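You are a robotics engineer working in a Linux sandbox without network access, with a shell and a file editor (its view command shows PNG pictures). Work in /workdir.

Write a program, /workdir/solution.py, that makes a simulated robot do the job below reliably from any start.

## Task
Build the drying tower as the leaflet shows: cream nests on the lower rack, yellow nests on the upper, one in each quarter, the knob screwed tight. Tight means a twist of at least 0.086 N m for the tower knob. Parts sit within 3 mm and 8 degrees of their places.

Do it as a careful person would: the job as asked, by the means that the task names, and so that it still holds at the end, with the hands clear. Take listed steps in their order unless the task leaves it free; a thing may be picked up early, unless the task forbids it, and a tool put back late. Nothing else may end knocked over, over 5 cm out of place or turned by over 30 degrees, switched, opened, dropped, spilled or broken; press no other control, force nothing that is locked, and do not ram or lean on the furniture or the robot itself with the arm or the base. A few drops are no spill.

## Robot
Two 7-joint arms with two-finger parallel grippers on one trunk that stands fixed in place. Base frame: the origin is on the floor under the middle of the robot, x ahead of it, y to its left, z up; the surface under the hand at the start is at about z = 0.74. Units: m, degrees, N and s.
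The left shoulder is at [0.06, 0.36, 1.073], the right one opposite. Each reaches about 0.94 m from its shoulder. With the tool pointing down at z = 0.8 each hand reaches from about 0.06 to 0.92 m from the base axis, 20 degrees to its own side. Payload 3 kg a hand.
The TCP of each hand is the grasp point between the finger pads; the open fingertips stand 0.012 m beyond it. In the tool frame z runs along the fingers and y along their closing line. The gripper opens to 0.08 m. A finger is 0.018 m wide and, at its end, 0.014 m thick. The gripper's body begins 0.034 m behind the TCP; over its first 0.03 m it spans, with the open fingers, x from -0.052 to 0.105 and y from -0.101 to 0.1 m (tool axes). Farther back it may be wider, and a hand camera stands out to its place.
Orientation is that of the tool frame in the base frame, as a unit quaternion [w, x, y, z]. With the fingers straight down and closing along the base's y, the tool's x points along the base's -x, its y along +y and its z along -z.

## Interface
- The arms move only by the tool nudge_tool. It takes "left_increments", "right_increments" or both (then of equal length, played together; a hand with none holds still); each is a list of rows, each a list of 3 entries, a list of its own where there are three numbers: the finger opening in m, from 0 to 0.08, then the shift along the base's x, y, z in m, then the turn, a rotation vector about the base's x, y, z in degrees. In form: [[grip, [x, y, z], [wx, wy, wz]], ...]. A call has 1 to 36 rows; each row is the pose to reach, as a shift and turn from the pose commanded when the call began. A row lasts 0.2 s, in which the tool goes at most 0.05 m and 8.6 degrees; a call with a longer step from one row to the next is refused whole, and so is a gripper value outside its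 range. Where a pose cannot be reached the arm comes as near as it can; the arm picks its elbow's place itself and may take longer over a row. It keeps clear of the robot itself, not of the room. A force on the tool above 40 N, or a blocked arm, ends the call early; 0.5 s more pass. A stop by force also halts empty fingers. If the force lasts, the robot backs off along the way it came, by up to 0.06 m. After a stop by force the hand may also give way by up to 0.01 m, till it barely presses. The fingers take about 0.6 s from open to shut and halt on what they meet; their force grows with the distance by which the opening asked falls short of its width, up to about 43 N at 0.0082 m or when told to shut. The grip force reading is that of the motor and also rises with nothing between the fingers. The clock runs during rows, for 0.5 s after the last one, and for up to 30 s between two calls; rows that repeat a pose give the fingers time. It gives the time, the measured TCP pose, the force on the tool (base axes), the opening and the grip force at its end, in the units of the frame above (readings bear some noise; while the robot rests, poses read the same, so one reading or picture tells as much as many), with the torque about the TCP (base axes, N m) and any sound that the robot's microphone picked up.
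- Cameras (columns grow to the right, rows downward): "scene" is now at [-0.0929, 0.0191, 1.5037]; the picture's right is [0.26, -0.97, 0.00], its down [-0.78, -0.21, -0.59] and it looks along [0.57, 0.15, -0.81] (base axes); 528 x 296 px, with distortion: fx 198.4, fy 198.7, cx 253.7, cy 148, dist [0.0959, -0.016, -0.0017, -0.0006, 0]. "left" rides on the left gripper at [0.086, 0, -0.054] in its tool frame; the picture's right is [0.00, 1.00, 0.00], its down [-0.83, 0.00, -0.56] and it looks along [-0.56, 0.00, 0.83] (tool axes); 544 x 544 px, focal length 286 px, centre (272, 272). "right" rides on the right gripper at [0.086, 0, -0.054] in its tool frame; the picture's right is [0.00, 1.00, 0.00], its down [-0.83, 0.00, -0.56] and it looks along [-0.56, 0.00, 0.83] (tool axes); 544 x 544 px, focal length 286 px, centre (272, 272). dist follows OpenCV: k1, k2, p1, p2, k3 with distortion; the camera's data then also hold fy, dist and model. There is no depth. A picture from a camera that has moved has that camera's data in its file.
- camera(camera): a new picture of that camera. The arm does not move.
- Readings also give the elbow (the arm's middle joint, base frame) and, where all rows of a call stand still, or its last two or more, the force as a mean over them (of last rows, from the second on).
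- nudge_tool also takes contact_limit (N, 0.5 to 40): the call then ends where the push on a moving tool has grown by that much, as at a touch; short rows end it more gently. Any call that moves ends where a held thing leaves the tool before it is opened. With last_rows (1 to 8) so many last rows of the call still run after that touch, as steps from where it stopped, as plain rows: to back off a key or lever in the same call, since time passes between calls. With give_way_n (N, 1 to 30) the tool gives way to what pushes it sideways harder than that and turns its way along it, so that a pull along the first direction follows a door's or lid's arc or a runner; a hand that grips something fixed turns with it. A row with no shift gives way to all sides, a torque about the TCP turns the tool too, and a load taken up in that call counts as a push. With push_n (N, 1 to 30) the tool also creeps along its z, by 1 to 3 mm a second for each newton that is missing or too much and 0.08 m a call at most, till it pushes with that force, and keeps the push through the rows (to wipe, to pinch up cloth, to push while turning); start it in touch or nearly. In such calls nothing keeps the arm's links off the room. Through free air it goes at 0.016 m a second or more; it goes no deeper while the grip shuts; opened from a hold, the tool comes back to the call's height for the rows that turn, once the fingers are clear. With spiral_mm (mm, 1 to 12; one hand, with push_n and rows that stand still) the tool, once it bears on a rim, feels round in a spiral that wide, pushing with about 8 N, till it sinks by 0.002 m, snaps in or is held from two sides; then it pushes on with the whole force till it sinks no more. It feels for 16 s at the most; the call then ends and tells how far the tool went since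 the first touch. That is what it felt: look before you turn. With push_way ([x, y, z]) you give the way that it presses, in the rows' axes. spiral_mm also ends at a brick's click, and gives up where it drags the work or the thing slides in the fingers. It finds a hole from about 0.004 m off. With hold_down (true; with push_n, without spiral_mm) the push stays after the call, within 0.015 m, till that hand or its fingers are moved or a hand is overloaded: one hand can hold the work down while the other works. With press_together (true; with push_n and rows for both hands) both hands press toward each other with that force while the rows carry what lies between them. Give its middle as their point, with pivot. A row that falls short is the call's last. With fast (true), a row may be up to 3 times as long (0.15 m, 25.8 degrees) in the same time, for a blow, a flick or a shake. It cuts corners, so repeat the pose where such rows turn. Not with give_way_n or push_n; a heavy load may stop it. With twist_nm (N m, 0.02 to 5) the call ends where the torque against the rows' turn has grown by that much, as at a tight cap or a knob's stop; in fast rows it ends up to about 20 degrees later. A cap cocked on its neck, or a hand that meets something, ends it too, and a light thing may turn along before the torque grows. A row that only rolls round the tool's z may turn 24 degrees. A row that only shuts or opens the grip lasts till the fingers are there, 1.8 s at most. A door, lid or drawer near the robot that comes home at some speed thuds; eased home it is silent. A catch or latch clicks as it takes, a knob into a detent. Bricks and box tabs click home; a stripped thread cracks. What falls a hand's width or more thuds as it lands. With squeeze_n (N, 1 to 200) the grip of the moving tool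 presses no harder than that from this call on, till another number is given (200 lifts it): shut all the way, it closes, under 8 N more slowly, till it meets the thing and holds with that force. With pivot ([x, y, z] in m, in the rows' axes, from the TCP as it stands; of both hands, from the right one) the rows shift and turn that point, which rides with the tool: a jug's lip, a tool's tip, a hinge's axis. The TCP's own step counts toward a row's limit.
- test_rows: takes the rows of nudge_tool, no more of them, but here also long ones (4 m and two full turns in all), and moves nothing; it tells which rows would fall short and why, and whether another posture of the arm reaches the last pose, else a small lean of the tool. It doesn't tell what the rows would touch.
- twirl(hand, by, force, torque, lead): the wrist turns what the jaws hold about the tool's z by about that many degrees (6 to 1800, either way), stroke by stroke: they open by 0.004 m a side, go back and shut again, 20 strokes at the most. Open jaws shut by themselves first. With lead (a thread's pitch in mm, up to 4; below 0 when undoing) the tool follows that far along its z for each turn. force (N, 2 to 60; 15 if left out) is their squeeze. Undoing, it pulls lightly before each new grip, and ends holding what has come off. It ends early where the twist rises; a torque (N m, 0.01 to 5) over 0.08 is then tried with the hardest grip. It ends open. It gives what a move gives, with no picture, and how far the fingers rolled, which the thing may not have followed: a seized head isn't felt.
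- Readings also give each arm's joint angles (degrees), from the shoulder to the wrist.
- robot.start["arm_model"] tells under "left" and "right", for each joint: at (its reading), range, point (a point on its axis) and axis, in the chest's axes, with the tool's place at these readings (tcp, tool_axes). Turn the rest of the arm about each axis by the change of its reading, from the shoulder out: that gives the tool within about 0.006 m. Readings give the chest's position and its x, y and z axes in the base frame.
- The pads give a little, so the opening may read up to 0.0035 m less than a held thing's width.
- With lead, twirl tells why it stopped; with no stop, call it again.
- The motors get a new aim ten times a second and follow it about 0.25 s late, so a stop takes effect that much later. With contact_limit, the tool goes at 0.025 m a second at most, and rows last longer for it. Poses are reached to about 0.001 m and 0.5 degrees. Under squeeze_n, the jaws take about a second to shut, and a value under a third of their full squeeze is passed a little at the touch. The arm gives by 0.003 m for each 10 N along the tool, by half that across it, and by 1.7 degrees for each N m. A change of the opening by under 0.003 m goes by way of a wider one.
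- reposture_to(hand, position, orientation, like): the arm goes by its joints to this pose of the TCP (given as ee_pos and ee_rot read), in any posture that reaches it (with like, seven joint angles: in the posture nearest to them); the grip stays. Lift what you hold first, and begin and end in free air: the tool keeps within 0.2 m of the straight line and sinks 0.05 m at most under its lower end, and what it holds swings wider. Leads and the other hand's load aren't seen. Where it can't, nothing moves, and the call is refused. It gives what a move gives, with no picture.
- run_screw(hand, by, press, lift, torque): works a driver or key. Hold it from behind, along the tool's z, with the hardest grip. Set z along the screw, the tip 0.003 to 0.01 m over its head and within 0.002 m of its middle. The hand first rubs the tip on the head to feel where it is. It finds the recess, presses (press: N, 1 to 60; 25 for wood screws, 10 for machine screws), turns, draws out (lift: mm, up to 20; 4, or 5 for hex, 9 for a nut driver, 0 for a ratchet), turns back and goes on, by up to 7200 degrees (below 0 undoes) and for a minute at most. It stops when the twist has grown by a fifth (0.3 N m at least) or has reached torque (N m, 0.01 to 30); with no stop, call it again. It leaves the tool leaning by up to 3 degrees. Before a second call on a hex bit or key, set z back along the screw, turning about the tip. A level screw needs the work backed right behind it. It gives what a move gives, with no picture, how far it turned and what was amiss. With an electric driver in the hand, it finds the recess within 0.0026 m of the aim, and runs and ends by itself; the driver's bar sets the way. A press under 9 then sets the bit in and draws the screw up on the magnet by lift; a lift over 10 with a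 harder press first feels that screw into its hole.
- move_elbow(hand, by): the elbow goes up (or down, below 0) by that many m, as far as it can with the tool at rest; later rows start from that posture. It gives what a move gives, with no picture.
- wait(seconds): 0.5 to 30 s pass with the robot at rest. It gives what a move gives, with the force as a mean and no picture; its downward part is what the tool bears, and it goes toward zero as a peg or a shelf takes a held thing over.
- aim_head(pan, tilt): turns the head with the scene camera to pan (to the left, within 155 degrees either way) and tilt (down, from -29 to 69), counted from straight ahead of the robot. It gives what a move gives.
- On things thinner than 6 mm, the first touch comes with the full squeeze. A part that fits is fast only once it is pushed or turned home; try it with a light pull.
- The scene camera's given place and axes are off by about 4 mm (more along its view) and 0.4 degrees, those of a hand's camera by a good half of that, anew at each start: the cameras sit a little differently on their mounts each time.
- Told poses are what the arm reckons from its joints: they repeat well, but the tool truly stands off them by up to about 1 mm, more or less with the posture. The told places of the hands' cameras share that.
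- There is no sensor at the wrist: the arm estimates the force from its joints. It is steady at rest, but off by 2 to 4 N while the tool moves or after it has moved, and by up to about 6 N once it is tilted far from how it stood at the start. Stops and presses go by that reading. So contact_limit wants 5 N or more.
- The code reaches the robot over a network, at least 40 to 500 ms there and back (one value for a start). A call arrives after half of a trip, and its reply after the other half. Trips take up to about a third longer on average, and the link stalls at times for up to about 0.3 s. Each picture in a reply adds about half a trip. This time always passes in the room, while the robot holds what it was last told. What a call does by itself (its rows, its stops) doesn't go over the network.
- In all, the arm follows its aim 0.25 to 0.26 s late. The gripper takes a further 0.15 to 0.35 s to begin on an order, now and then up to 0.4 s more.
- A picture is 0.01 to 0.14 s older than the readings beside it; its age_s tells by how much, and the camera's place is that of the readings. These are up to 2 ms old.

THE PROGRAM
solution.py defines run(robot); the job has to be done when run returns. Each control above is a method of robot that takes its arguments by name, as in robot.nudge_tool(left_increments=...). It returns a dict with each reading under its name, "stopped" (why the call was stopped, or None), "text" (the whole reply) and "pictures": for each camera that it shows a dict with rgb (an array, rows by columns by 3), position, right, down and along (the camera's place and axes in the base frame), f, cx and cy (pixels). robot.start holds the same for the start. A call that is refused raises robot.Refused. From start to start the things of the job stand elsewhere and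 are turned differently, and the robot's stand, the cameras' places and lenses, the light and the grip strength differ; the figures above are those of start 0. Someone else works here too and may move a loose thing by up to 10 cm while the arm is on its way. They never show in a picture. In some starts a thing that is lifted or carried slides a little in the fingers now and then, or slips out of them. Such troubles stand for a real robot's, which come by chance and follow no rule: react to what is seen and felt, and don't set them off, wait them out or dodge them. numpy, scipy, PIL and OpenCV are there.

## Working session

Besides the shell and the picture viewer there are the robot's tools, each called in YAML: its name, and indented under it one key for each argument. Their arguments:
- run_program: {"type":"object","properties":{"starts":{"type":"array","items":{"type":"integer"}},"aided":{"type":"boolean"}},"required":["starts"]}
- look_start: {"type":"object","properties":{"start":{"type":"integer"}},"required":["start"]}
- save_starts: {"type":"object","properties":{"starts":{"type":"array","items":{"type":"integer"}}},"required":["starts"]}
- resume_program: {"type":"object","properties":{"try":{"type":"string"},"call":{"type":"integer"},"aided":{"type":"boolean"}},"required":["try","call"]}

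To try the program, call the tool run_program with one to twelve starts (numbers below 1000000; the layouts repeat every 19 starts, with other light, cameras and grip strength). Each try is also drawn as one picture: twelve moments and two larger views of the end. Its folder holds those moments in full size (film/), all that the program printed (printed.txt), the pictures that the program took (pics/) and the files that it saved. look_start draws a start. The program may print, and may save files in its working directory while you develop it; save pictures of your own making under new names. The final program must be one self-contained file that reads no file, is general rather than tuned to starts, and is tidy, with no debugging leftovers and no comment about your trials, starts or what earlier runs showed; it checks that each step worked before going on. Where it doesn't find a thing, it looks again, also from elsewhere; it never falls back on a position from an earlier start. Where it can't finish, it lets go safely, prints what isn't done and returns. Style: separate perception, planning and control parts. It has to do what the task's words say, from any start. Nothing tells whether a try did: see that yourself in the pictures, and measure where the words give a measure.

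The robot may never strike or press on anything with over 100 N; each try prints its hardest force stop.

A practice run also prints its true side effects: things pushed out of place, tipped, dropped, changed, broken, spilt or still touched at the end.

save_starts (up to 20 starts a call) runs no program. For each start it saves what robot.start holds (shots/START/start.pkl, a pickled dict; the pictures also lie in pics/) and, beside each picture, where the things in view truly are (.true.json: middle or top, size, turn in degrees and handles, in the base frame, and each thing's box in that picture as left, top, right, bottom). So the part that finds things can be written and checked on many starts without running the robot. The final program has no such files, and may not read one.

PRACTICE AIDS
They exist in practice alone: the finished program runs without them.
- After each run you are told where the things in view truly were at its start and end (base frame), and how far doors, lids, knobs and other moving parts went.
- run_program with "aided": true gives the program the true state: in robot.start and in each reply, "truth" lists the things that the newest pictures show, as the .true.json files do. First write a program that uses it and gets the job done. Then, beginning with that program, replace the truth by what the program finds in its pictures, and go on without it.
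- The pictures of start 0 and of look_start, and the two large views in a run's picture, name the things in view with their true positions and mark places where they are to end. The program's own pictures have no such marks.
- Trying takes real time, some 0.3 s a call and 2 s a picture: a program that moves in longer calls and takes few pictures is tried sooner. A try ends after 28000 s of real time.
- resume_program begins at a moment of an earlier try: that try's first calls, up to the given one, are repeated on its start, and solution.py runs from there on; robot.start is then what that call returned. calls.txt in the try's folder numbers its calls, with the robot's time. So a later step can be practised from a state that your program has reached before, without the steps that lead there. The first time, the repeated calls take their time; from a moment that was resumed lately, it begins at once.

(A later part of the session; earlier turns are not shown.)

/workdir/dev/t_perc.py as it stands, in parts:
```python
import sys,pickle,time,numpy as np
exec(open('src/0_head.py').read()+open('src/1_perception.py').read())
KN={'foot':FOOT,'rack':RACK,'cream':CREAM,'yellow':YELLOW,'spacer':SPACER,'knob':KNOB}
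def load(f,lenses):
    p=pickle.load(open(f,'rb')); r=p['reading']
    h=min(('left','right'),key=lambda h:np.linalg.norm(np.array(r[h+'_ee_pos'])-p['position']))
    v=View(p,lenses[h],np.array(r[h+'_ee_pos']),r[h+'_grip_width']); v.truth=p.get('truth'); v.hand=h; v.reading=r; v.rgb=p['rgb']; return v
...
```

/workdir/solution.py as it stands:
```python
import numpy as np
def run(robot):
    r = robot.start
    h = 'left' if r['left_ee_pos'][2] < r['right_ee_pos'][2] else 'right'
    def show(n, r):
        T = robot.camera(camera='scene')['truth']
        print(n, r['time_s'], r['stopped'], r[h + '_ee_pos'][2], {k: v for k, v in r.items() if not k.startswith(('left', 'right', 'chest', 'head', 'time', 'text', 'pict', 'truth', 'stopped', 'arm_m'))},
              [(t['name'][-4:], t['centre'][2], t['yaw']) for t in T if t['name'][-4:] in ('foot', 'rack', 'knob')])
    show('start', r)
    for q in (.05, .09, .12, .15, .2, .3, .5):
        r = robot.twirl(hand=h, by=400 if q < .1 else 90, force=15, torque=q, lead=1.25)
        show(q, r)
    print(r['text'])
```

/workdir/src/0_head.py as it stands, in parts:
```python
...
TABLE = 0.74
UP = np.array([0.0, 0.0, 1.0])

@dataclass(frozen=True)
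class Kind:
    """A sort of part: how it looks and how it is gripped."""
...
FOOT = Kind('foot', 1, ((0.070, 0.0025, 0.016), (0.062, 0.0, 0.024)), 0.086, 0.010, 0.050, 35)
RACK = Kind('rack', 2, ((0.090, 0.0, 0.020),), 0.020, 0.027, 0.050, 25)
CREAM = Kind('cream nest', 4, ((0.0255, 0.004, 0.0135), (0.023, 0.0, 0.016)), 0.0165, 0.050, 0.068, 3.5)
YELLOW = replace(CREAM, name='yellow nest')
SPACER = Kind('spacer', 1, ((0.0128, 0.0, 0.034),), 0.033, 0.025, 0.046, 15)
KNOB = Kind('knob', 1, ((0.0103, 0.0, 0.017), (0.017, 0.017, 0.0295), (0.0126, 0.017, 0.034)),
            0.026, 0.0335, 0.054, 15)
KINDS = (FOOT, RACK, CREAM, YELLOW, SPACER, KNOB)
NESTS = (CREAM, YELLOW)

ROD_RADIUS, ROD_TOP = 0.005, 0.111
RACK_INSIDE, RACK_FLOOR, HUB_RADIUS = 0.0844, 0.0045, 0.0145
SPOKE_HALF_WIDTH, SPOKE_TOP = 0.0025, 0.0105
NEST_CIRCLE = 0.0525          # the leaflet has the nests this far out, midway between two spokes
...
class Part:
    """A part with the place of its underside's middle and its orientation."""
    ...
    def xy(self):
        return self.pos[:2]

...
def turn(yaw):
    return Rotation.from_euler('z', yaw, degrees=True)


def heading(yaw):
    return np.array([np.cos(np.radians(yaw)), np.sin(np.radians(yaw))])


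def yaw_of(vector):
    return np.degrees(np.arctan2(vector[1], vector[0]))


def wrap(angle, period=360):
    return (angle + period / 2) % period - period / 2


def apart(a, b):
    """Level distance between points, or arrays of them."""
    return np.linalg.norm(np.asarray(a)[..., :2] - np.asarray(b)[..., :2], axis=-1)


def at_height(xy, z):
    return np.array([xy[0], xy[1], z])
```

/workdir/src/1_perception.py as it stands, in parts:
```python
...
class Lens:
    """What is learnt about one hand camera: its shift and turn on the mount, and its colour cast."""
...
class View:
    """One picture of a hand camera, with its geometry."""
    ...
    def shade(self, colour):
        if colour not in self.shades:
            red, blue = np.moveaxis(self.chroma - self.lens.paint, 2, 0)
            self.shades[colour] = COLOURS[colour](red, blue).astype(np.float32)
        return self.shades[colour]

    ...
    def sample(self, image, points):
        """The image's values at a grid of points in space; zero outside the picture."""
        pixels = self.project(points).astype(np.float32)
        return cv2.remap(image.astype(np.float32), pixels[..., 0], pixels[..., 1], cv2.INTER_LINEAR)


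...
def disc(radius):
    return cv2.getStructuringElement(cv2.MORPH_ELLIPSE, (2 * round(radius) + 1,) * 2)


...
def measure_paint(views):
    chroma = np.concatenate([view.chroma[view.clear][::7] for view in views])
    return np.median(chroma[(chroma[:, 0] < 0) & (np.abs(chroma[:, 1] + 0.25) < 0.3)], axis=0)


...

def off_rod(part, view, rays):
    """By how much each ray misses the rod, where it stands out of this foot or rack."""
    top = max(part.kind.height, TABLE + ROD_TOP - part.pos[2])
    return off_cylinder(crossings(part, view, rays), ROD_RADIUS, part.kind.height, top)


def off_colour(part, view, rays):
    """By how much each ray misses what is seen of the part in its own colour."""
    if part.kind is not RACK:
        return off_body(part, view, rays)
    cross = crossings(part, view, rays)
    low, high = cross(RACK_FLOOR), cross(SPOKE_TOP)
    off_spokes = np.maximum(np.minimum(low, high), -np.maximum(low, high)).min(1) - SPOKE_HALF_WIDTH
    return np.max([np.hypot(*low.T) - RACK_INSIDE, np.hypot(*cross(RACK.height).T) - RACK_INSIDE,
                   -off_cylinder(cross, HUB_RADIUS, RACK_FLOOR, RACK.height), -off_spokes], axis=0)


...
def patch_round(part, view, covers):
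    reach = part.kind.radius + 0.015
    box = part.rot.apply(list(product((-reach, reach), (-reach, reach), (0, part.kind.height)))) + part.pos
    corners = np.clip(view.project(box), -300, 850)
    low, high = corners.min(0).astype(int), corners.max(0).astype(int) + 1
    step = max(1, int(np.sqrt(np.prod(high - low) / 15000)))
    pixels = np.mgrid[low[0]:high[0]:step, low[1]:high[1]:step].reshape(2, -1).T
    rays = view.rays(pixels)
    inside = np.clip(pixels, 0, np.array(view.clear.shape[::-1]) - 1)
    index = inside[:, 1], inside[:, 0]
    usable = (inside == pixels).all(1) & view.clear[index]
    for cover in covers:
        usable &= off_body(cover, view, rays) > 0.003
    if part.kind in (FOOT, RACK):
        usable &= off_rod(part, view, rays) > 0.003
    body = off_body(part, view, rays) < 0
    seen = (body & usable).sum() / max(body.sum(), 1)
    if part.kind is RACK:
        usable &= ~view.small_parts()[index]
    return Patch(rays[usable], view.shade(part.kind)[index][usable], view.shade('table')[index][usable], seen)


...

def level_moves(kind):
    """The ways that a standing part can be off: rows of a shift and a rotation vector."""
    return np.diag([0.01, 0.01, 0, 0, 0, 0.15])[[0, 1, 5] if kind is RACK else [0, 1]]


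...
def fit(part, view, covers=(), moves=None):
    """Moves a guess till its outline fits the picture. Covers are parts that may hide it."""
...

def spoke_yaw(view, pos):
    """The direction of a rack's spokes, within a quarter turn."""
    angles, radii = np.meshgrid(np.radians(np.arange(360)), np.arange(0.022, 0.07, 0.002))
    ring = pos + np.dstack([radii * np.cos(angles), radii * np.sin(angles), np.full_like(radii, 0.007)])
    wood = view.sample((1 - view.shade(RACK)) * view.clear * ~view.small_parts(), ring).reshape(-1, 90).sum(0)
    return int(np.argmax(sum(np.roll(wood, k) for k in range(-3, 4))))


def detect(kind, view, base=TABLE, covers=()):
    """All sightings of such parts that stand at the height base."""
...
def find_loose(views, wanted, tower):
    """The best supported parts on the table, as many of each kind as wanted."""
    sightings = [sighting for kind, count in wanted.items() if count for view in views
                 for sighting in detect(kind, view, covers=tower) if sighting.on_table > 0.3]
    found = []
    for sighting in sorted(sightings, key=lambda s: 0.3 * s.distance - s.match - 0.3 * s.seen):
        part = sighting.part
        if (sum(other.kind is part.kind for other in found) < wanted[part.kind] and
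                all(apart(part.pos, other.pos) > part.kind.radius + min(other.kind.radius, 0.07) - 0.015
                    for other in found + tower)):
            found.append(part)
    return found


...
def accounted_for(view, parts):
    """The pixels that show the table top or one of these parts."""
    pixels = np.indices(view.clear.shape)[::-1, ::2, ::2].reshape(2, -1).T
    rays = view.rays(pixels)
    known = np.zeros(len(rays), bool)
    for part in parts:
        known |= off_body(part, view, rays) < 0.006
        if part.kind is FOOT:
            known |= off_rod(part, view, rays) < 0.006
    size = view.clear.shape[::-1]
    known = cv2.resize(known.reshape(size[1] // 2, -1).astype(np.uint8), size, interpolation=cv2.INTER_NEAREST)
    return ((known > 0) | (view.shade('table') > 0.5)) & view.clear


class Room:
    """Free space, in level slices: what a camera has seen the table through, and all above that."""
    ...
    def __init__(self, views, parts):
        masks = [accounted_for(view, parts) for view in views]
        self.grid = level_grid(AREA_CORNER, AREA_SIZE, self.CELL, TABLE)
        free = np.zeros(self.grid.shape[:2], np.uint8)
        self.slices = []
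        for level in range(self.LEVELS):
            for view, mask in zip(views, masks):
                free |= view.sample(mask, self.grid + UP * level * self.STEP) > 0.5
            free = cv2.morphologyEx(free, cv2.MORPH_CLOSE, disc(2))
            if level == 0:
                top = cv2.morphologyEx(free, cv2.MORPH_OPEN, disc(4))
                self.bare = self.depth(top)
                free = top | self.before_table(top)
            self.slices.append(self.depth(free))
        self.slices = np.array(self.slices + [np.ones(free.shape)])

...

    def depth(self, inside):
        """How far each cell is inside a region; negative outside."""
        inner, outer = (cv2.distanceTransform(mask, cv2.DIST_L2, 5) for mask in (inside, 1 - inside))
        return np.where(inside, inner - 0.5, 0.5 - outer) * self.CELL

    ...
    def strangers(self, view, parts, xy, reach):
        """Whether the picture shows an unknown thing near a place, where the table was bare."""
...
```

View /tmp/m1.png

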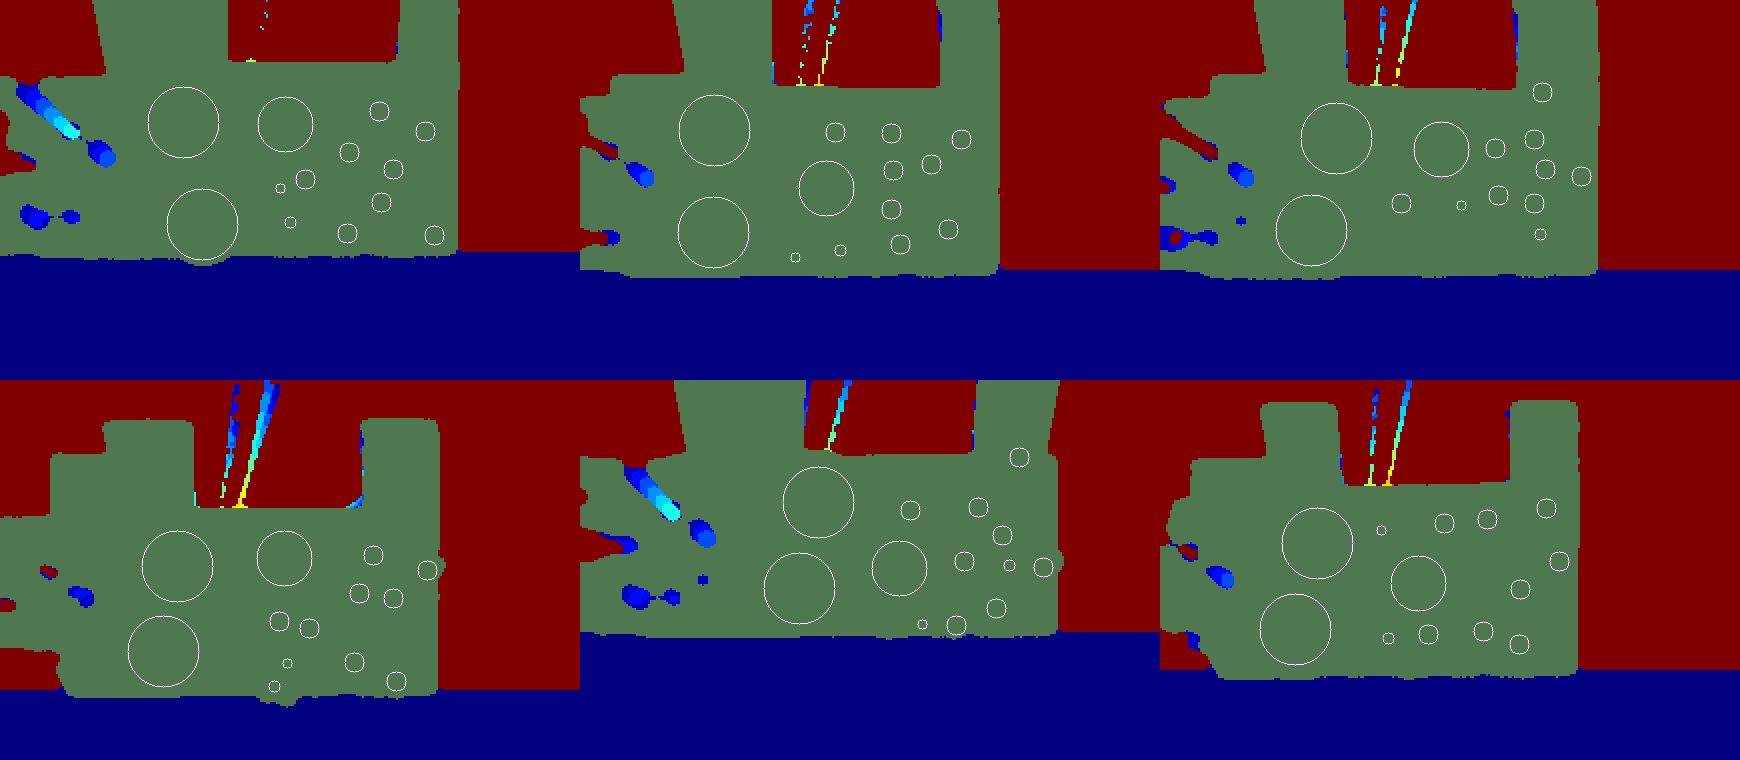

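```bash
cd /workdir; python3 - <<'E'
s=open('src/0_head.py').read()
s=s.replace("0.0165, 0.050, 0.068, 3.5","0.0155, 0.050, 0.068, 3.5")
s=s.replace("""KINDS = (FOOT, RACK, CREAM, YELLOW, SPACER, KNOB)
NESTS = (CREAM, YELLOW)

ROD_RADIUS, ROD_TOP = 0.005, 0.111
""","""ROD = Kind('rod', 0, ((0.005, 0.024, 0.111),), 0, 0, 0, 0)      # fixed in the foot
KINDS = (FOOT, RACK, CREAM, YELLOW, SPACER, KNOB)
NESTS = (CREAM, YELLOW)
LEAFLET_ORDER = (FOOT, RACK, *[CREAM] * 4, SPACER, RACK, *[YELLOW] * 4, KNOB)

ROD_TIP = TABLE + ROD.height
THREAD_PITCH_MM = 1.25
TIGHT_TWIST = 0.14            # N m: well over what counts as tight, and under what turns the whole tower
""").replace("@dataclass(frozen=True)\nclass Kind","@dataclass(frozen=True, eq=False)\nclass Kind")
open('src/0_head.py','w').write(s)
s=open('src/1_perception.py').read()
a=s.index('def off_rod'); b=s.index('def off_colour'); s=s[:a]+s[b:]
s=s.replace("""    if part.kind in (FOOT, RACK):
        usable &= off_rod(part, view, rays) > 0.003
""","").replace("""        if part.kind is FOOT:
            known |= off_rod(part, view, rays) < 0.006
""","")
a=s.index("            free = cv2.morphologyEx(free, cv2.MORPH_CLOSE, disc(2))"); b=s.index("    def depth(")
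s=s[:a]+'''            free = cv2.morphologyEx(cv2.morphologyEx(free, cv2.MORPH_CLOSE, disc(2)), cv2.MORPH_OPEN, disc(3))
            if level == 0:
                self.bare = self.depth(free)
                free |= self.overhang(free)
            self.slices.append(self.depth(free))
        self.slices = np.array(self.slices + [np.ones(free.shape)])

    def overhang(self, top):
        """The cells that a hand may hang over: a strip round the table, and all on the robot's side."""
        if not top.any():
            return top
        table = cv2.fillConvexPoly(np.zeros_like(top), cv2.convexHull(cv2.findNonZero(top)), 1)
        near_edge = np.median(top.argmax(0)[top.any(0)])
        depth = self.depth(table)
        return ((depth < 0.015) & (depth > -0.05)) | (np.arange(len(top)) < near_edge + 3)[:, None]

'''+s[b:]
s=s.replace('''def spoke_yaw(''','''def rod_shows(rack, view):
    """Whether the rod stands out of a held rack's hub, hiding the mesh behind it."""
    heights = RACK.height + np.linspace(0.006, 0.011, 6)
    points = rack.pos + np.outer(heights, rack.rot.apply(UP))
    return view.sample(view.shade(RACK), points[None]).mean() < 0.4


def spoke_yaw(''')
open('src/1_perception.py','w').write(s)
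E
cat > src/2_planning.py <<'E'
# ======================================================================================
# Planning
#
# A pose of a hand is [x, y, z, yaw, lean] of its TCP; most functions take arrays of them.
# At yaw 0 the camera is on the robot's side. The hand leans about its closing line, toward
# its camera where lean is over 0.
# ======================================================================================

SIDE = {'left': 1, 'right': -1}
FINGERS_DOWN = Rotation.from_quat([0, 1, 0, 0])
WIDE_OPEN = 0.08
HIGH = TABLE + 0.32           # a hand at this height passes over all that stands on the table
HOVER = 0.05                  # a hand looks from this far over the place where it will grip or let go
LEAST_GAP, GOOD_GAP = 0.003, 0.015
NEST_GRIP_IN_RACK = 0.020     # keeps the fingertips over the spokes and the camera's stalk over the rod
NEST_OPENING_IN_RACK = 0.060


class World:
    """What is known: the tower so far, the loose parts and the free space."""

    def __init__(self):
        self.tower, self.loose, self.room = [], [], None

    @property
    def rod(self):
        return Part(ROD, self.tower[0].pos)

    @property
    def parts(self):
        return self.loose + self.tower + ([self.rod] if self.tower else [])

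    @property
    def deck(self):
        """The top rack, or the foot before there is one."""
        return [part for part in self.tower if part.kind in (FOOT, RACK)][-1]

    @property
    def deck_nests(self):
        return [part for part in self.tower if part.kind in NESTS and part.pos[2] > self.deck.pos[2]]

    @property
    def stack_top(self):
        return max(part.pos[2] + part.kind.height for part in self.tower if part.kind not in NESTS)

    @property
    def next_kind(self):
        return LEAFLET_ORDER[len(self.tower)] if len(self.tower) < len(LEAFLET_ORDER) else None

    def move_tower(self, deck):
        """Takes over a new measurement of the deck for the whole tower."""
        old = replace(self.deck)
        for nest in self.deck_nests:
            nest.pos = old.pos + turn(deck.yaw - old.yaw).apply(nest.pos - old.pos)
        self.deck.rot = turn(deck.yaw)
        for part in self.tower:
            part.pos = part.pos + at_height(deck.xy - old.xy, 0)

    def imagine(self, tower=None, loose=None):
        other = World()
        other.room = self.room
        other.tower = self.tower if tower is None else tower
        other.loose = self.loose if loose is None else loose
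        return other


# ---- What an arm can reach ----

def shoulder(hand):
    return np.array([0.06, 0.36 * SIDE[hand], 1.073])


def make_poses(pos, yaws, lean=0.0):
    poses = np.zeros((len(yaws), 5))
    poses[:, :3], poses[:, 3], poses[:, 4] = pos, yaws, lean
    return poses


def raised(poses, by):
    return poses + np.array([0, 0, by, 0, 0])


def orientation(poses):
    return Rotation.from_euler('ZY', poses[..., 3:] * [1, -1], degrees=True) * FINGERS_DOWN


def bearing(hand, poses):
    return yaw_of((poses[..., :2] - shoulder(hand)[:2]).T)


def wrist_turn(hand, poses):
    """How far the last joint is from the middle of its range."""
    return poses[..., 3] - bearing(hand, poses) + 45 * SIDE[hand]


def unwound(hand, poses):
    """The same poses, with the yaw that the wrist can take."""
    poses, twist = np.array(poses, float), wrist_turn(hand, poses)
    poses[..., 3] += wrap(twist) - twist
    return poses


def stretch(hand, poses):
    """The distance from the shoulder to the wrist."""
    along = orientation(poses).apply(UP)
    arm = poses[..., :3] - 0.207 * along - shoulder(hand)
    return np.hypot((arm * along).sum(-1), np.linalg.norm(np.cross(arm, along), axis=-1) - 0.088)


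def reaches(hand, poses):
    length = stretch(hand, poses)
    return ((length > 0.24) & (length < 0.705) & (np.abs(wrist_turn(hand, poses)) < 154) &
            (SIDE[hand] * poses[..., 1] > -0.2))


def parking(hand):
    return np.array([0.38, 0.44 * SIDE[hand], HIGH, 0, 0])


# ---- How near a hand comes to things ----

def plate(xs, ys, z):
    xs, ys = (np.linspace(low, high, int((high - low) / 0.012) + 2) for low, high in (xs, ys))
    return [(x, y, z) for x in xs for y in ys]


def circle(radius, z):
    angles = np.linspace(0, 2 * np.pi, int(radius * 420) + 4, endpoint=False)
    return [(radius * np.cos(a), radius * np.sin(a), z) for a in angles]


HAND_BODY = np.array(
    plate((-0.021, 0.021), (-0.101, 0.101), -0.034) + plate((-0.052, -0.028), (-0.016, 0.016), -0.043) +
    plate((0.070, 0.105), (-0.023, 0.023), -0.036) + plate((0.030, 0.062), (-0.016, 0.016), -0.068) +
    [(x, y, -0.07) for x in (-0.032, 0.032) for y in np.linspace(-0.1, 0.1, 11)] +
    circle(0.05, -0.11) + circle(0.06, -0.19))
FINGER = np.array([(x, y, z) for x in (-0.009, 0.009)
                   for y, z in ((0, 0.012), (0.015, 0.012), (0.016, -0.008), (0.028, -0.021))])


def hand_points(opening, load=None):
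    """Points on the underside of the hand and of its load, in the tool's frame."""
    finger = FINGER + [0, opening / 2, 0]
    points = [HAND_BODY, finger, finger * [1, -1, 1]]
    if load is not None:
        rings = [point for radius in np.arange(load.kind.radius, 0, -0.018) for point in circle(radius, 0)]
        points.append(load.rot.apply(rings) + load.pos)
    return np.concatenate(points)


def solids(part):
    """A part as upright tubes: inner radius, outer radius and the height of the top."""
    if part.kind is RACK:
        tubes = [(RACK_INSIDE, RACK.radius, RACK.height), (0, HUB_RADIUS, RACK.height), (0, RACK.radius, RACK_FLOOR)]
    else:
        tubes = [(0, part.kind.radius, part.kind.height)]
    return [(inner or -1, outer, part.pos[2] + top) for inner, outer, top in tubes]


def clearance(world, poses, points, ignore=()):
    """For each pose, the least gap between these points of the hand and anything else."""
    placed = points @ orientation(poses).as_matrix().transpose(0, 2, 1) + poses[:, None, :3]
    gaps = world.room.gap(placed).min(1)
    for part in world.parts:
        near = apart(poses, part.pos) < part.kind.radius + 0.2
        if near.any() and part not in ignore and part.kind not in ignore:
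            out, z = apart(placed[near], part.pos), placed[near, :, 2]
            for inner, outer, top in solids(part):
                gap = np.maximum(np.maximum(out - outer, inner - out), z - top).min(1)
                gaps[near] = np.minimum(gaps[near], gap)
    return gaps


@dataclass
class Option:
    cost: float
    hand: str
    pose: np.ndarray
    gap: float


def best(options):
    return min((option for option in options if option), key=lambda option: option.cost, default=None)


def best_pose(world, hand, poses, points, ignore=(), lift=HOVER, yaw_now=None):
    """The roomiest and least strained of these poses, or None if none will do."""
    poses = unwound(hand, poses)
    poses = poses[reaches(hand, poses) & reaches(hand, raised(poses, lift))]
    if not len(poses):
        return None
    gaps = clearance(world, poses, points, ignore)
    swing = wrist_turn(hand, poses) if yaw_now is None else poses[:, 3] - yaw_now
    costs = (100 * np.maximum(GOOD_GAP - gaps, 0) + 15 * np.maximum(0.035 - gaps, 0) + np.abs(poses[:, 4]) / 40 +
             20 * np.maximum(stretch(hand, poses) - 0.675, 0) + np.abs(swing) / 900)
    return best(Option(cost, hand, pose, gap) for cost, pose, gap in zip(costs, poses, gaps) if gap >= LEAST_GAP)


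# ---- Where to grip, and where things go ----

ALL_YAWS = np.arange(0, 360, 10)


def in_rack(part):
    return part.kind in NESTS and part.pos[2] > TABLE + RACK_FLOOR / 2


def opening_for(part):
    return NEST_OPENING_IN_RACK if in_rack(part) else part.kind.opening


def grip_point(part, lean=0.0):
    height = NEST_GRIP_IN_RACK if in_rack(part) else part.kind.grip_z
    return part.pos + UP * (height + 0.008 * abs(np.sin(np.radians(lean))))


def grip_yaws(part):
    """A rack is taken by its hub with the fingers between the spokes, the others any way round."""
    return part.yaw + np.arange(45, 360, 90) if part.kind is RACK else ALL_YAWS


def grasp(world, part, hand, leans=(0, 12, -12, -24, -35)):
    points = hand_points(opening_for(part))
    ignore = [part, ROD] if part.kind is not ROD and apart(part.pos, world.rod.pos) < 0.01 else [part]
    choice = None
    for lean in leans:
        if choice is None or choice.cost > abs(lean) / 40 + 0.3:
            poses = make_poses(grip_point(part, lean), grip_yaws(part), lean)
            choice = best([choice, best_pose(world, hand, poses, points, ignore)])
    return choice


def seat(world, kind, yaw):
    """Where the next part belongs. For a nest, yaw tells the quarter."""
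    deck = world.deck
    if kind in NESTS:
        diagonal = yaw + wrap(deck.yaw + 45 - yaw, 90)
        return Part(kind, at_height(deck.xy + NEST_CIRCLE * heading(diagonal), deck.pos[2] + RACK_FLOOR))
    return Part(kind, at_height(deck.xy, world.stack_top), turn(deck.yaw if deck.kind is RACK else 0))


def lowest_grip(target):
    """The lowest place for the TCP with a part on the rod, whose tip must not meet the hand."""
    point = grip_point(target)
    return point if target.kind in NESTS else at_height(point, max(point[2], ROD_TIP - 0.029))


def placing(world, kind, hand, yaw_now=None):
    """The best pose for this hand to put the next part on the tower."""
    if kind in NESTS:       # with the camera toward the rod, which is taller than the hand's other side
        yaws = [yaw for yaw in world.deck.yaw + np.arange(45, 360, 90)
                if all(apart(seat(world, kind, yaw).pos, other.pos) > 2 * kind.radius + 0.002
                       for other in world.deck_nests + [part for part in world.loose if in_rack(part)])]
    else:
        yaws = grip_yaws(seat(world, kind, 0))
    targets = [seat(world, kind, yaw) for yaw in yaws]
    if not targets:
        return None
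    poses = make_poses([lowest_grip(target) for target in targets], yaws)
    ignore = [] if kind in NESTS else [ROD, *world.tower]
    return best_pose(world, hand, poses, hand_points(opening_for(targets[0])), ignore, yaw_now=yaw_now)


def next_grasp(world):
    """Which loose part goes on next, and how it is taken."""
    kind, choices = world.next_kind, []
    for part in (part for part in world.loose if part.kind is kind):
        rest = world.imagine(loose=[other for other in world.loose if other is not part])
        for hand in SIDE:
            option = grasp(world, part, hand)
            if option:
                direct = option.pose[4] == 0 and placing(rest, kind, hand)
                cost = option.cost + (0 if direct else 1.5) - (9 if part.pos[2] > TABLE + 0.01 else 0)
                choices.append((cost + apart(part.pos, world.deck.pos), part, option))
    return min(choices, key=lambda choice: choice[0])[1:] if choices else (None, None)


# ---- Where the tower is built, and what has to make way ----

def off_track(points, start, end):
    run = end[:2] - start[:2]
    along = np.clip((points[..., :2] - start[:2]) @ run / (run @ run + 1e-9), 0, 1)
    return apart(points, start[:2] + along[..., None] * run)


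def crowds(part, foot, site):
    """Whether a part lies in the foot's way to a site, or under the racks there."""
    return (off_track(part.pos, foot.pos, site) < FOOT.radius + part.kind.radius + 0.008 or
            apart(part.pos, site) < RACK.radius + part.kind.radius + 0.007)


def choose_site(world):
    """A place for the tower with room for the hands and in reach of both; if it can be, where the foot is."""
    foot, room = world.tower[0], world.room

    def suits(xy, spare):
        point = np.concatenate([xy, np.full_like(xy[..., :1], TABLE + 0.06)], -1)
        reach = np.maximum(*(apart(xy, shoulder(hand)) for hand in SIDE))
        return ((reach < 0.735 - spare) & (np.abs(xy[..., 1]) < 0.14) & (room.gap(point) > 0.135 + spare) &
                (room.bare[room.cell(point)] > FOOT.radius + spare))

    if suits(foot.xy, 0):
        return foot.xy
    cells = room.grid[::2, ::2, :2].reshape(-1, 2)
    sites = cells[suits(cells, 0.012)]

    def effort(site):
        return 8 * apart(site, foot.pos) + sum(
            crowds(part, foot, site) * (3 if part.kind is RACK else 1) for part in world.loose)

    return min(sites, key=effort, default=foot.xy)


def with_next_rack(world, site):
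    """The world as it will be with the tower at this site and one more rack on it."""
    tower = [replace(part, pos=part.pos + at_height(site - world.deck.xy, 0)) for part in world.tower]
    return world.imagine(tower=tower + [Part(RACK, at_height(site, world.stack_top))])


def in_the_way(world, site):
    """Loose parts that hinder the next rack, or that could not be taken once it is on."""
    future = with_next_rack(world, site)

    def hemmed_in(part):
        options = (grasp(future, part, hand) for hand in SIDE)
        return apart(part.pos, site) < 0.22 and not any(option and option.gap > 0.007 for option in options)

    last_rack = sum(part.kind is RACK for part in world.loose) == 1
    return [part for part in world.loose if part.pos[2] < TABLE + 0.01 and not (last_rack and part.kind is RACK)
            and (crowds(part, world.tower[0], site) or hemmed_in(part))]


def poses_holding(load, pos, yaws):
    """Poses that stand a load, given in the tool's frame, upright at pos."""
    up = load.rot.apply(UP)
    poses = make_poses(pos, yaws, np.degrees(np.arctan2(-up[0], -up[2])))
    poses[:, :3] -= orientation(poses).apply(load.pos)
    return poses


def resting_place(world, hand, load, near, site, takers):
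    """A pose to set a load down on the table, where one of the takers will get it with an upright hand."""
    kind, room = load.kind, world.room
    cells = room.grid[::3, ::3].reshape(-1, 3)
    fits = ((room.bare[room.cell(cells)] > kind.radius + 0.015) &
            (off_track(cells, world.tower[0].pos, site) > FOOT.radius + kind.radius + 0.02) &
            (apart(cells, site) > max(0.165, RACK.radius + kind.radius + 0.02)) &
            (np.min([apart(cells, shoulder(taker)) for taker in takers], axis=0) < 0.74) &
            (apart(cells, shoulder(hand)) < 0.76))
    for other in world.loose:
        fits &= apart(cells, other.pos) > other.kind.radius + kind.radius + 0.025
    future = with_next_rack(world, site) if world.next_kind is RACK else world
    options = []
    for spot in sorted(cells[fits], key=lambda cell: apart(cell, near))[:400:2]:
        down = best_pose(world, hand, poses_holding(load, spot, ALL_YAWS), hand_points(kind.opening))
        up = down and best(grasp(future, Part(kind, spot), taker, leans=(0,)) for taker in takers)
        if up:
            options.append(replace(down, cost=down.cost + up.cost + 2 * apart(spot, near)))
            if len(options) == 12:
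                break
    return best(options)


def calibration_pose(room, hand):
    """A low place over much bare table, where the hand can turn all round."""
    world = World()
    world.room = room
    cells = room.grid[::6, ::6].reshape(-1, 3)
    bare = cv2.blur((room.bare > 0).astype(np.float32), (61, 61))[room.cell(cells)]
    cells = cells[np.argsort(0.3 * np.abs(apart(cells, shoulder(hand)) - 0.52) - bare)]
    for height, cell in product((0.17, 0.25), cells[:150]):
        poses = make_poses(cell + UP * height, np.arange(0, 360, 30))
        if 0.35 < stretch(hand, poses[0]) < 0.6 and SIDE[hand] * cell[1] > -0.1:
            if clearance(world, poses, hand_points(WIDE_OPEN)).min() > 0.03:
                return poses[0]
    return np.array([0.5, 0.15 * SIDE[hand], HIGH, 0, 0])


# ---- Ways from pose to pose ----

def in_steps(waypoints, length, angle):
    """Poses along straight legs from the first waypoint on, as a list for each leg."""
    legs = []
    for start, end in zip(waypoints, waypoints[1:]):
        change = end - start
        count = int(np.ceil(max(np.linalg.norm(change[:3]) / length, np.linalg.norm(change[3:]) / angle, 0.01)))
        legs.append(start + np.outer(np.arange(1, count + 1) / count, change))
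    return legs


def route(world, hand, start, end, points):
    """Waypoints for the lowest clear way: up, across (drawn back if need be) and down."""
    wanted = min(GOOD_GAP, clearance(world, np.array([start, end]), points).min() - 0.002)
    floor, fallback = max(start[2], end[2]), (-np.inf, [end])
    heights = [floor] + [z for z in TABLE + np.array([0.11, 0.14, 0.17, 0.20, 0.32]) if z > floor + 0.005]
    ways = sorted(product(heights, (0, 0.07, 0.14), (0, 0.07, 0.14)), key=lambda way: 2 * way[0] + way[1] + way[2])
    for z, back_start, back_end in ways:
        first, last = raised(start, z - start[2]), raised(end, z - end[2])
        corners = [start, first, first - [back_start, 0, 0, 0, 0], last - [back_end, 0, 0, 0, 0], last, end]
        corners = [b for a, b in zip(corners, corners[1:]) if np.abs(b - a).max() > 1e-4] or [end]
        poses = np.concatenate(in_steps([start] + corners, 0.015, 7))
        length = stretch(hand, poses)
        if length.max() < max(0.708, length[0] + 0.002) and length.min() > 0.23:
            gap = clearance(world, poses, points).min()
            if gap >= wanted:
                return corners
            fallback = max(fallback, (gap, corners), key=lambda option: option[0])
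    return fallback[1]


E
cat > src/3_control.py <<'E'
# ======================================================================================
# Control
# ======================================================================================

class Trouble(Exception):
    """A step did not go as planned: the robot has to let go, look round and plan anew."""


class Arm:
    """One arm with its gripper and camera."""

    def __init__(self, robot, hand):
        self.robot, self.hand = robot, hand
        self.reply = robot.start
        self.lens = Lens()
        self.opening = WIDE_OPEN      # as commanded
        self.load = None              # the part that it holds, in the tool's frame

    def reading(self, name):
        return np.array(self.reply[f'{self.hand}_{name}'], float)

    @property
    def width(self):
        return float(self.reading('grip_width'))

    @property
    def rotation(self):
        return Rotation.from_quat(np.roll(self.reading('ee_rot'), -1))

    @property
    def pose(self):
        pos, axes = self.reading('ee_pos'), self.rotation.as_matrix()
        about = bearing(self.hand, pos) + SIDE[self.hand] * self.reading('joint angles')[6]
        yaw = about + wrap(yaw_of(axes[:, 1]) - 90 - about)
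        return np.r_[pos, yaw, np.degrees(np.arctan2(axes[:2, 2] @ heading(yaw), -axes[2, 2]))]

    @property
    def points(self):
        return hand_points(self.width, self.load)

    def to_tool(self, part):
        back = self.rotation.inv()
        return Part(part.kind, back.apply(part.pos - self.pose[:3]), back * part.rot)

    def from_tool(self, part):
        return Part(part.kind, self.rotation.apply(part.pos) + self.pose[:3], self.rotation * part.rot)

    def send(self, shifts, turns, **options):
        """Plays rows. Returns whether they ran to their end."""
        rows = [[self.opening, shift.tolist(), spin.tolist()] for shift, spin in zip(shifts, turns)]
        self.reply = self.robot.nudge_tool(**{f'{self.hand}_increments': rows}, **options)
        return not self.reply['stopped']

    def pause(self, rows, **options):
        self.send(np.zeros((rows, 3)), np.zeros((rows, 3)), **options)

    def play(self, poses, **options):
        for first in range(0, len(poses), 20):
            batch = poses[first:first + 20]
            turns = (orientation(batch) * self.rotation.inv()).as_rotvec(degrees=True)
            ended = self.send(batch[:, :3] - self.pose[:3], turns, **options)
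            if self.load is not None:
                self.check_hold(wait=not ended)
            if not ended:
                return False
        return True

    def move(self, waypoints, step=0.04):
        """Goes through free air, coming to rest at each waypoint."""
        legs = in_steps([self.pose] + list(waypoints), step, 7.5)
        if not self.play(np.concatenate([np.vstack([leg, leg[-1], leg[-1]]) for leg in legs])):
            raise Trouble(f'the {self.hand} hand was stopped: {self.reply["stopped"]}')
        if np.linalg.norm(self.pose[:3] - waypoints[-1][:3]) > 0.008:
            raise Trouble(f'the {self.hand} hand fell short of its goal')

    def feel_to(self, pose, force=6):
        """Goes slowly to a pose. Returns False if it touched something on the way."""
        return self.play(in_steps([self.pose, pose], 0.005, 2)[0], contact_limit=force)

    def line_up(self, pose):
        """Goes to a pose nearby, as exactly as the arm can."""
        for _ in range(3):
            self.move([pose], step=0.015)
            if apart(self.pose, pose) < 0.0005:
                break

    def rise(self, by):
        self.move([raised(self.pose, by)], step=0.015)

    def shut(self, kind):
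        """Grips, and checks by the fingers' distance that the part is between them."""
        self.opening = 0.0
        self.pause(1, squeeze_n=kind.squeeze)
        self.pause(2)
        if abs(self.width - kind.width) > 0.004:
            width = self.width
            self.open(kind.opening)
            raise Trouble(f'the fingers shut to {width * 1000:.0f} mm, not on the {kind.name}')

    def open(self, opening):
        self.opening, self.load = opening, None
        self.pause(1)
        self.pause(1)

    def check_hold(self, wait):
        if wait:
            self.pause(3)
        if self.width < self.load.kind.width - 0.006:
            name, self.load = self.load.kind.name, None
            raise Trouble(f'the {name} slipped out of the fingers')

    def twirl(self, by, twist):
        """Screws in strokes and ends open. Returns whether the twist was reached."""
        self.load = None
        self.reply = self.robot.twirl(hand=self.hand, by=by, force=15, torque=twist, lead=THREAD_PITCH_MM)
        self.opening = min(max(self.width, KNOB.opening), WIDE_OPEN)
        return 'rose to the torque' in (self.reply['stopped'] or '')

    def look(self):
        picture = self.robot.camera(camera=self.hand)['pictures'][self.hand]
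        return View(picture, self.lens, self.pose[:3], self.width)


E
cat > src/4_job.py <<'E'
# ======================================================================================
# The job
# ======================================================================================

NEST_TOLERANCE = 0.002
MAX_TROUBLES, MAX_STEPS = 14, 70


class Builder:
    def __init__(self, robot):
        self.arms = {hand: Arm(robot, hand) for hand in SIDE}
        self.world = World()
        self.taken_from = None        # where the part in the hand was picked up
        self.first_fit = None         # how it showed in the hand then

    # ---- Getting about ----

    def park(self, arm):
        goal = parking(arm.hand)
        if np.abs(arm.pose - goal)[:3].max() > 0.01:
            if arm.pose[2] < HIGH - 0.02 and self.world.room is not None:
                self.travel(arm, goal)
            else:
                arm.move([raised(arm.pose, HIGH - arm.pose[2]), goal])

    def travel(self, arm, pose):
        arm.move(route(self.world, arm.hand, arm.pose, unwound(arm.hand, pose), arm.points))

    def take_turn(self, hand):
        """Gives the table to one arm."""
        for arm in self.arms.values():
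            if arm.hand != hand:
                self.park(arm)
        return self.arms[hand]

    # ---- Looking round ----

    def overview(self, stations):
        """Pictures from high up; a station is x, y toward the hand's own side, and yaw."""
        views = []
        for hand, side in SIDE.items():
            arm = self.take_turn(hand)
            self.park(arm)
            arm.open(WIDE_OPEN)
            for x, y, yaw in stations:
                arm.move([unwound(hand, np.array([x, 0.08 + side * y, HIGH + 0.02, side * yaw, 0]))])
                views.append(arm.look())
        return views

    def calibrate(self):
        """Learns how each camera sits on its hand. Returns the pictures taken for it."""
        views = self.overview([(0.38, 0.22, 0), (0.66, 0.22, 0)])
        for arm in self.arms.values():
            arm.lens.paint = measure_paint([view for view in views if view.lens is arm.lens])
        self.world.room = Room(views, [])
        for hand in reversed(SIDE):
            arm = self.take_turn(hand)
            pose, close = calibration_pose(self.world.room, hand), []
            for twist in np.array([130, 45, -45, -130]) * SIDE[hand]:
                pose[3] += twist - wrist_turn(hand, pose)
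                self.travel(arm, pose)
                close.append(arm.look())
            if calibrate(close + [view for view in views if view.lens is arm.lens]) > 0.5:
                print(f'The {hand} camera could not be checked against the table.')
            views += close
        return views

    def take_stock(self, views):
        """Finds the tower and the loose parts. Returns whether the next part is among them."""
        world = self.world
        deck = world.deck if world.tower else Part(FOOT, at_height((0, 0), TABLE))
        sightings = [sighting for view in views for sighting in detect(deck.kind, view, deck.pos[2])]
        if not sightings:
            return False
        found = max(sightings, key=quality).part
        if world.tower:
            world.move_tower(found)
        else:
            world.tower = [found]
        wanted = {kind: kind.count - sum(part.kind is kind for part in world.tower) for kind in KINDS}
        world.loose = find_loose(views, wanted, world.tower)
        world.room = Room(views, world.parts)
        return len(world.loose) == sum(wanted.values())

    def survey(self, views=None):
        views = views or self.overview([(0.38, 0.22, 0), (0.66, 0.22, 0)])
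        for stations in ([(0.52, 0.10, 0), (0.55, 0.30, -80), (0.62, 0.2, -160)],
                         [(0.45, 0.34, 0), (0.55, 0.05, 70), (0.72, 0.1, 0)], None):
            if self.take_stock(views) or not stations:
                break
            views = views + self.overview(stations)
        if not self.world.tower:
            raise Trouble('the foot is not to be seen')

    def locate_tower(self, view, covers=()):
        world = self.world
        sighting = fit(world.deck, view, [world.rod, *covers])
        if not sighting.good:
            raise Trouble('the tower is not where it was')
        world.move_tower(sighting.part)

    def check_load(self, arm, view):
        """Follows a part that has slid or swung between the fingers."""
        axes = arm.rotation.as_matrix().T
        moves = np.zeros((3, 6))
        moves[0, :3], moves[1, :3], moves[2, 3:] = 0.001 * axes[0], 0.004 * axes[2], 0.02 * axes[1]
        sighting = fit(arm.from_tool(arm.load), view, [self.world.rod], moves)
        if sighting.match < 0.5:
            raise Trouble(f'the {arm.load.kind.name} is not in the hand as it was')
        shown = arm.to_tool(sighting.part)
        if self.first_fit is not None:
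            slide, swing = shown.pos - self.first_fit.pos, shown.rot * self.first_fit.rot.inv()
            if np.linalg.norm(slide) < 0.0012 and swing.magnitude() < 0.04:
                return
            arm.load = Part(shown.kind, arm.load.pos + slide, swing * arm.load.rot)
        self.first_fit = shown

    # ---- Picking up and setting down ----

    def pick(self, part, option, lift=HOVER):
        world, arm, kind = self.world, self.take_turn(option.hand), part.kind
        pose = option.pose.copy()
        arm.opening = opening_for(part)
        self.travel(arm, raised(pose, HOVER))
        view = arm.look()
        covers = [] if kind is FOOT else [world.rod]
        sighting = fit(part, view, covers)
        if not sighting.good or apart(sighting.part.pos, part.pos) > 0.008:
            raise Trouble(f'the {kind.name} is not where it was')
        pose[:2], pose[3] = sighting.part.xy, pose[3] + wrap(sighting.part.yaw - part.yaw)
        part.pos, part.rot = sighting.part.pos, sighting.part.rot
        if world.room.strangers(view, world.parts, part.xy, kind.radius + 0.04):
            raise Trouble(f'something new lies by the {kind.name}')
        arm.move([raised(pose, 0.035)], step=0.015)
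        if not arm.feel_to(pose):
            raise Trouble(f'the hand touched something on its way to the {kind.name}')
        sighting = fit(part, arm.look(), covers)
        if sighting.match < 0.5 or apart(sighting.part.pos, part.pos) > 0.005:
            raise Trouble(f'the {kind.name} has moved')
        arm.shut(kind)
        arm.load = arm.to_tool(part)
        arm.load.pos[1] = 0
        self.taken_from, self.first_fit = part.pos, None
        if kind is not FOOT:
            world.loose.remove(part)
            self.check_load(arm, arm.look())
        arm.rise(lift)
        return arm

    def set_down(self, arm, site, takers):
        """Puts the held part on a free place on the table."""
        world, kind = self.world, arm.load.kind
        option = resting_place(world, arm.hand, arm.load, self.taken_from, site, takers)
        spot = (option.pose[:3] + orientation(option.pose).apply(arm.load.pos) if option
                else at_height(self.taken_from, TABLE))
        yaw = option.pose[3] if option else arm.pose[3]
        self.travel(arm, raised(poses_holding(arm.load, spot, [yaw])[0], HOVER))
        self.check_load(arm, arm.look())
        pose = poses_holding(arm.load, spot, [yaw])[0]
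        arm.feel_to(raised(pose, 0.0015 if kind in NESTS else -0.002), force=5)
        part = arm.from_tool(arm.load)
        if part.pos[2] > TABLE + 0.008:
            arm.rise(HOVER)
            raise Trouble(f'something is in the way of the {kind.name}')
        arm.open(kind.opening)
        arm.rise(HOVER)
        sighting = fit(Part(kind, spot, turn(part.yaw)), arm.look(), [world.rod])
        if not sighting.good:
            raise Trouble(f'the {kind.name} did not stay where it was set down')
        world.loose.append(sighting.part)

    def move_foot(self, site):
        world = self.world
        foot = world.tower[0]
        options = []
        for hand in SIDE:
            option = grasp(world, foot, hand, leans=(0,))
            if option and reaches(hand, np.r_[site, option.pose[2:]]):
                options.append(option)
        if not options:
            raise Trouble('neither hand can move the foot')
        arm = self.pick(foot, best(options), lift=0.007)
        if not arm.feel_to(np.r_[arm.pose[:2] + site - foot.xy, arm.pose[2:]], force=9):
            print('The foot met something on its way.')
        arm.feel_to(raised(arm.pose, -0.006), force=8)
        foot.pos = at_height(arm.from_tool(arm.load).pos, TABLE)
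        arm.open(FOOT.opening)
        arm.rise(HOVER)
        self.locate_tower(arm.look())

    # ---- Adding to the tower ----

    def bring_over(self, arm, yaw, height):
        """Carries the load to this height over its seat, and measures both again there."""
        kind = arm.load.kind
        self.travel(arm, poses_holding(arm.load, at_height(seat(self.world, kind, yaw).pos, height), [yaw])[0])
        view = arm.look()
        self.check_load(arm, view)
        if kind is not RACK:
            self.locate_tower(view, [arm.from_tool(arm.load)])
        return seat(self.world, kind, yaw)

    def lay_nest(self, arm, yaw):
        world, kind = self.world, arm.load.kind
        target = self.bring_over(arm, yaw, world.deck.pos[2] + HOVER)
        pose = poses_holding(arm.load, target.pos + UP * 0.001, [yaw_of(target.xy - world.deck.xy)])[0]
        pose = unwound(arm.hand, pose)
        pose[2] = max(pose[2], grip_point(target)[2])
        arm.line_up(raised(pose, 0.02))
        arm.feel_to(pose, force=5)
        if arm.pose[2] > pose[2] + 0.004:
            arm.rise(HOVER)
            raise Trouble(f'something is in the way of the {kind.name}')
        arm.open(NEST_OPENING_IN_RACK)
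        arm.rise(HOVER)
        view = arm.look()
        self.locate_tower(view)
        target = seat(world, kind, yaw)
        sighting = fit(target, view, [world.rod])
        if not sighting.good:
            raise Trouble(f'the {kind.name} does not lie in its quarter')
        miss = apart(sighting.part.pos, target.pos)
        print(f'The {kind.name} lies {miss * 1000:.1f} mm from its place.')
        (world.tower if miss < NEST_TOLERANCE else world.loose).append(sighting.part)

    def meet_rod(self, arm, yaw, depth):
        """Lowers the load over the rod's tip, by up to depth. Returns how deep it went."""
        target = self.bring_over(arm, yaw, ROD_TIP + 0.02)
        pose = unwound(arm.hand, poses_holding(arm.load, at_height(target.pos, ROD_TIP), [yaw])[0])
        arm.line_up(raised(pose, 0.005))
        arm.feel_to(np.r_[pose[:2], max(pose[2] - depth, ROD_TIP - 0.029), pose[3:]], force=5)
        return ROD_TIP - arm.from_tool(arm.load).pos[2]

    def slide_on(self, arm, yaw):
        world, kind = self.world, arm.load.kind
        depth = self.meet_rod(arm, yaw, ROD_TIP - world.stack_top + 0.002)
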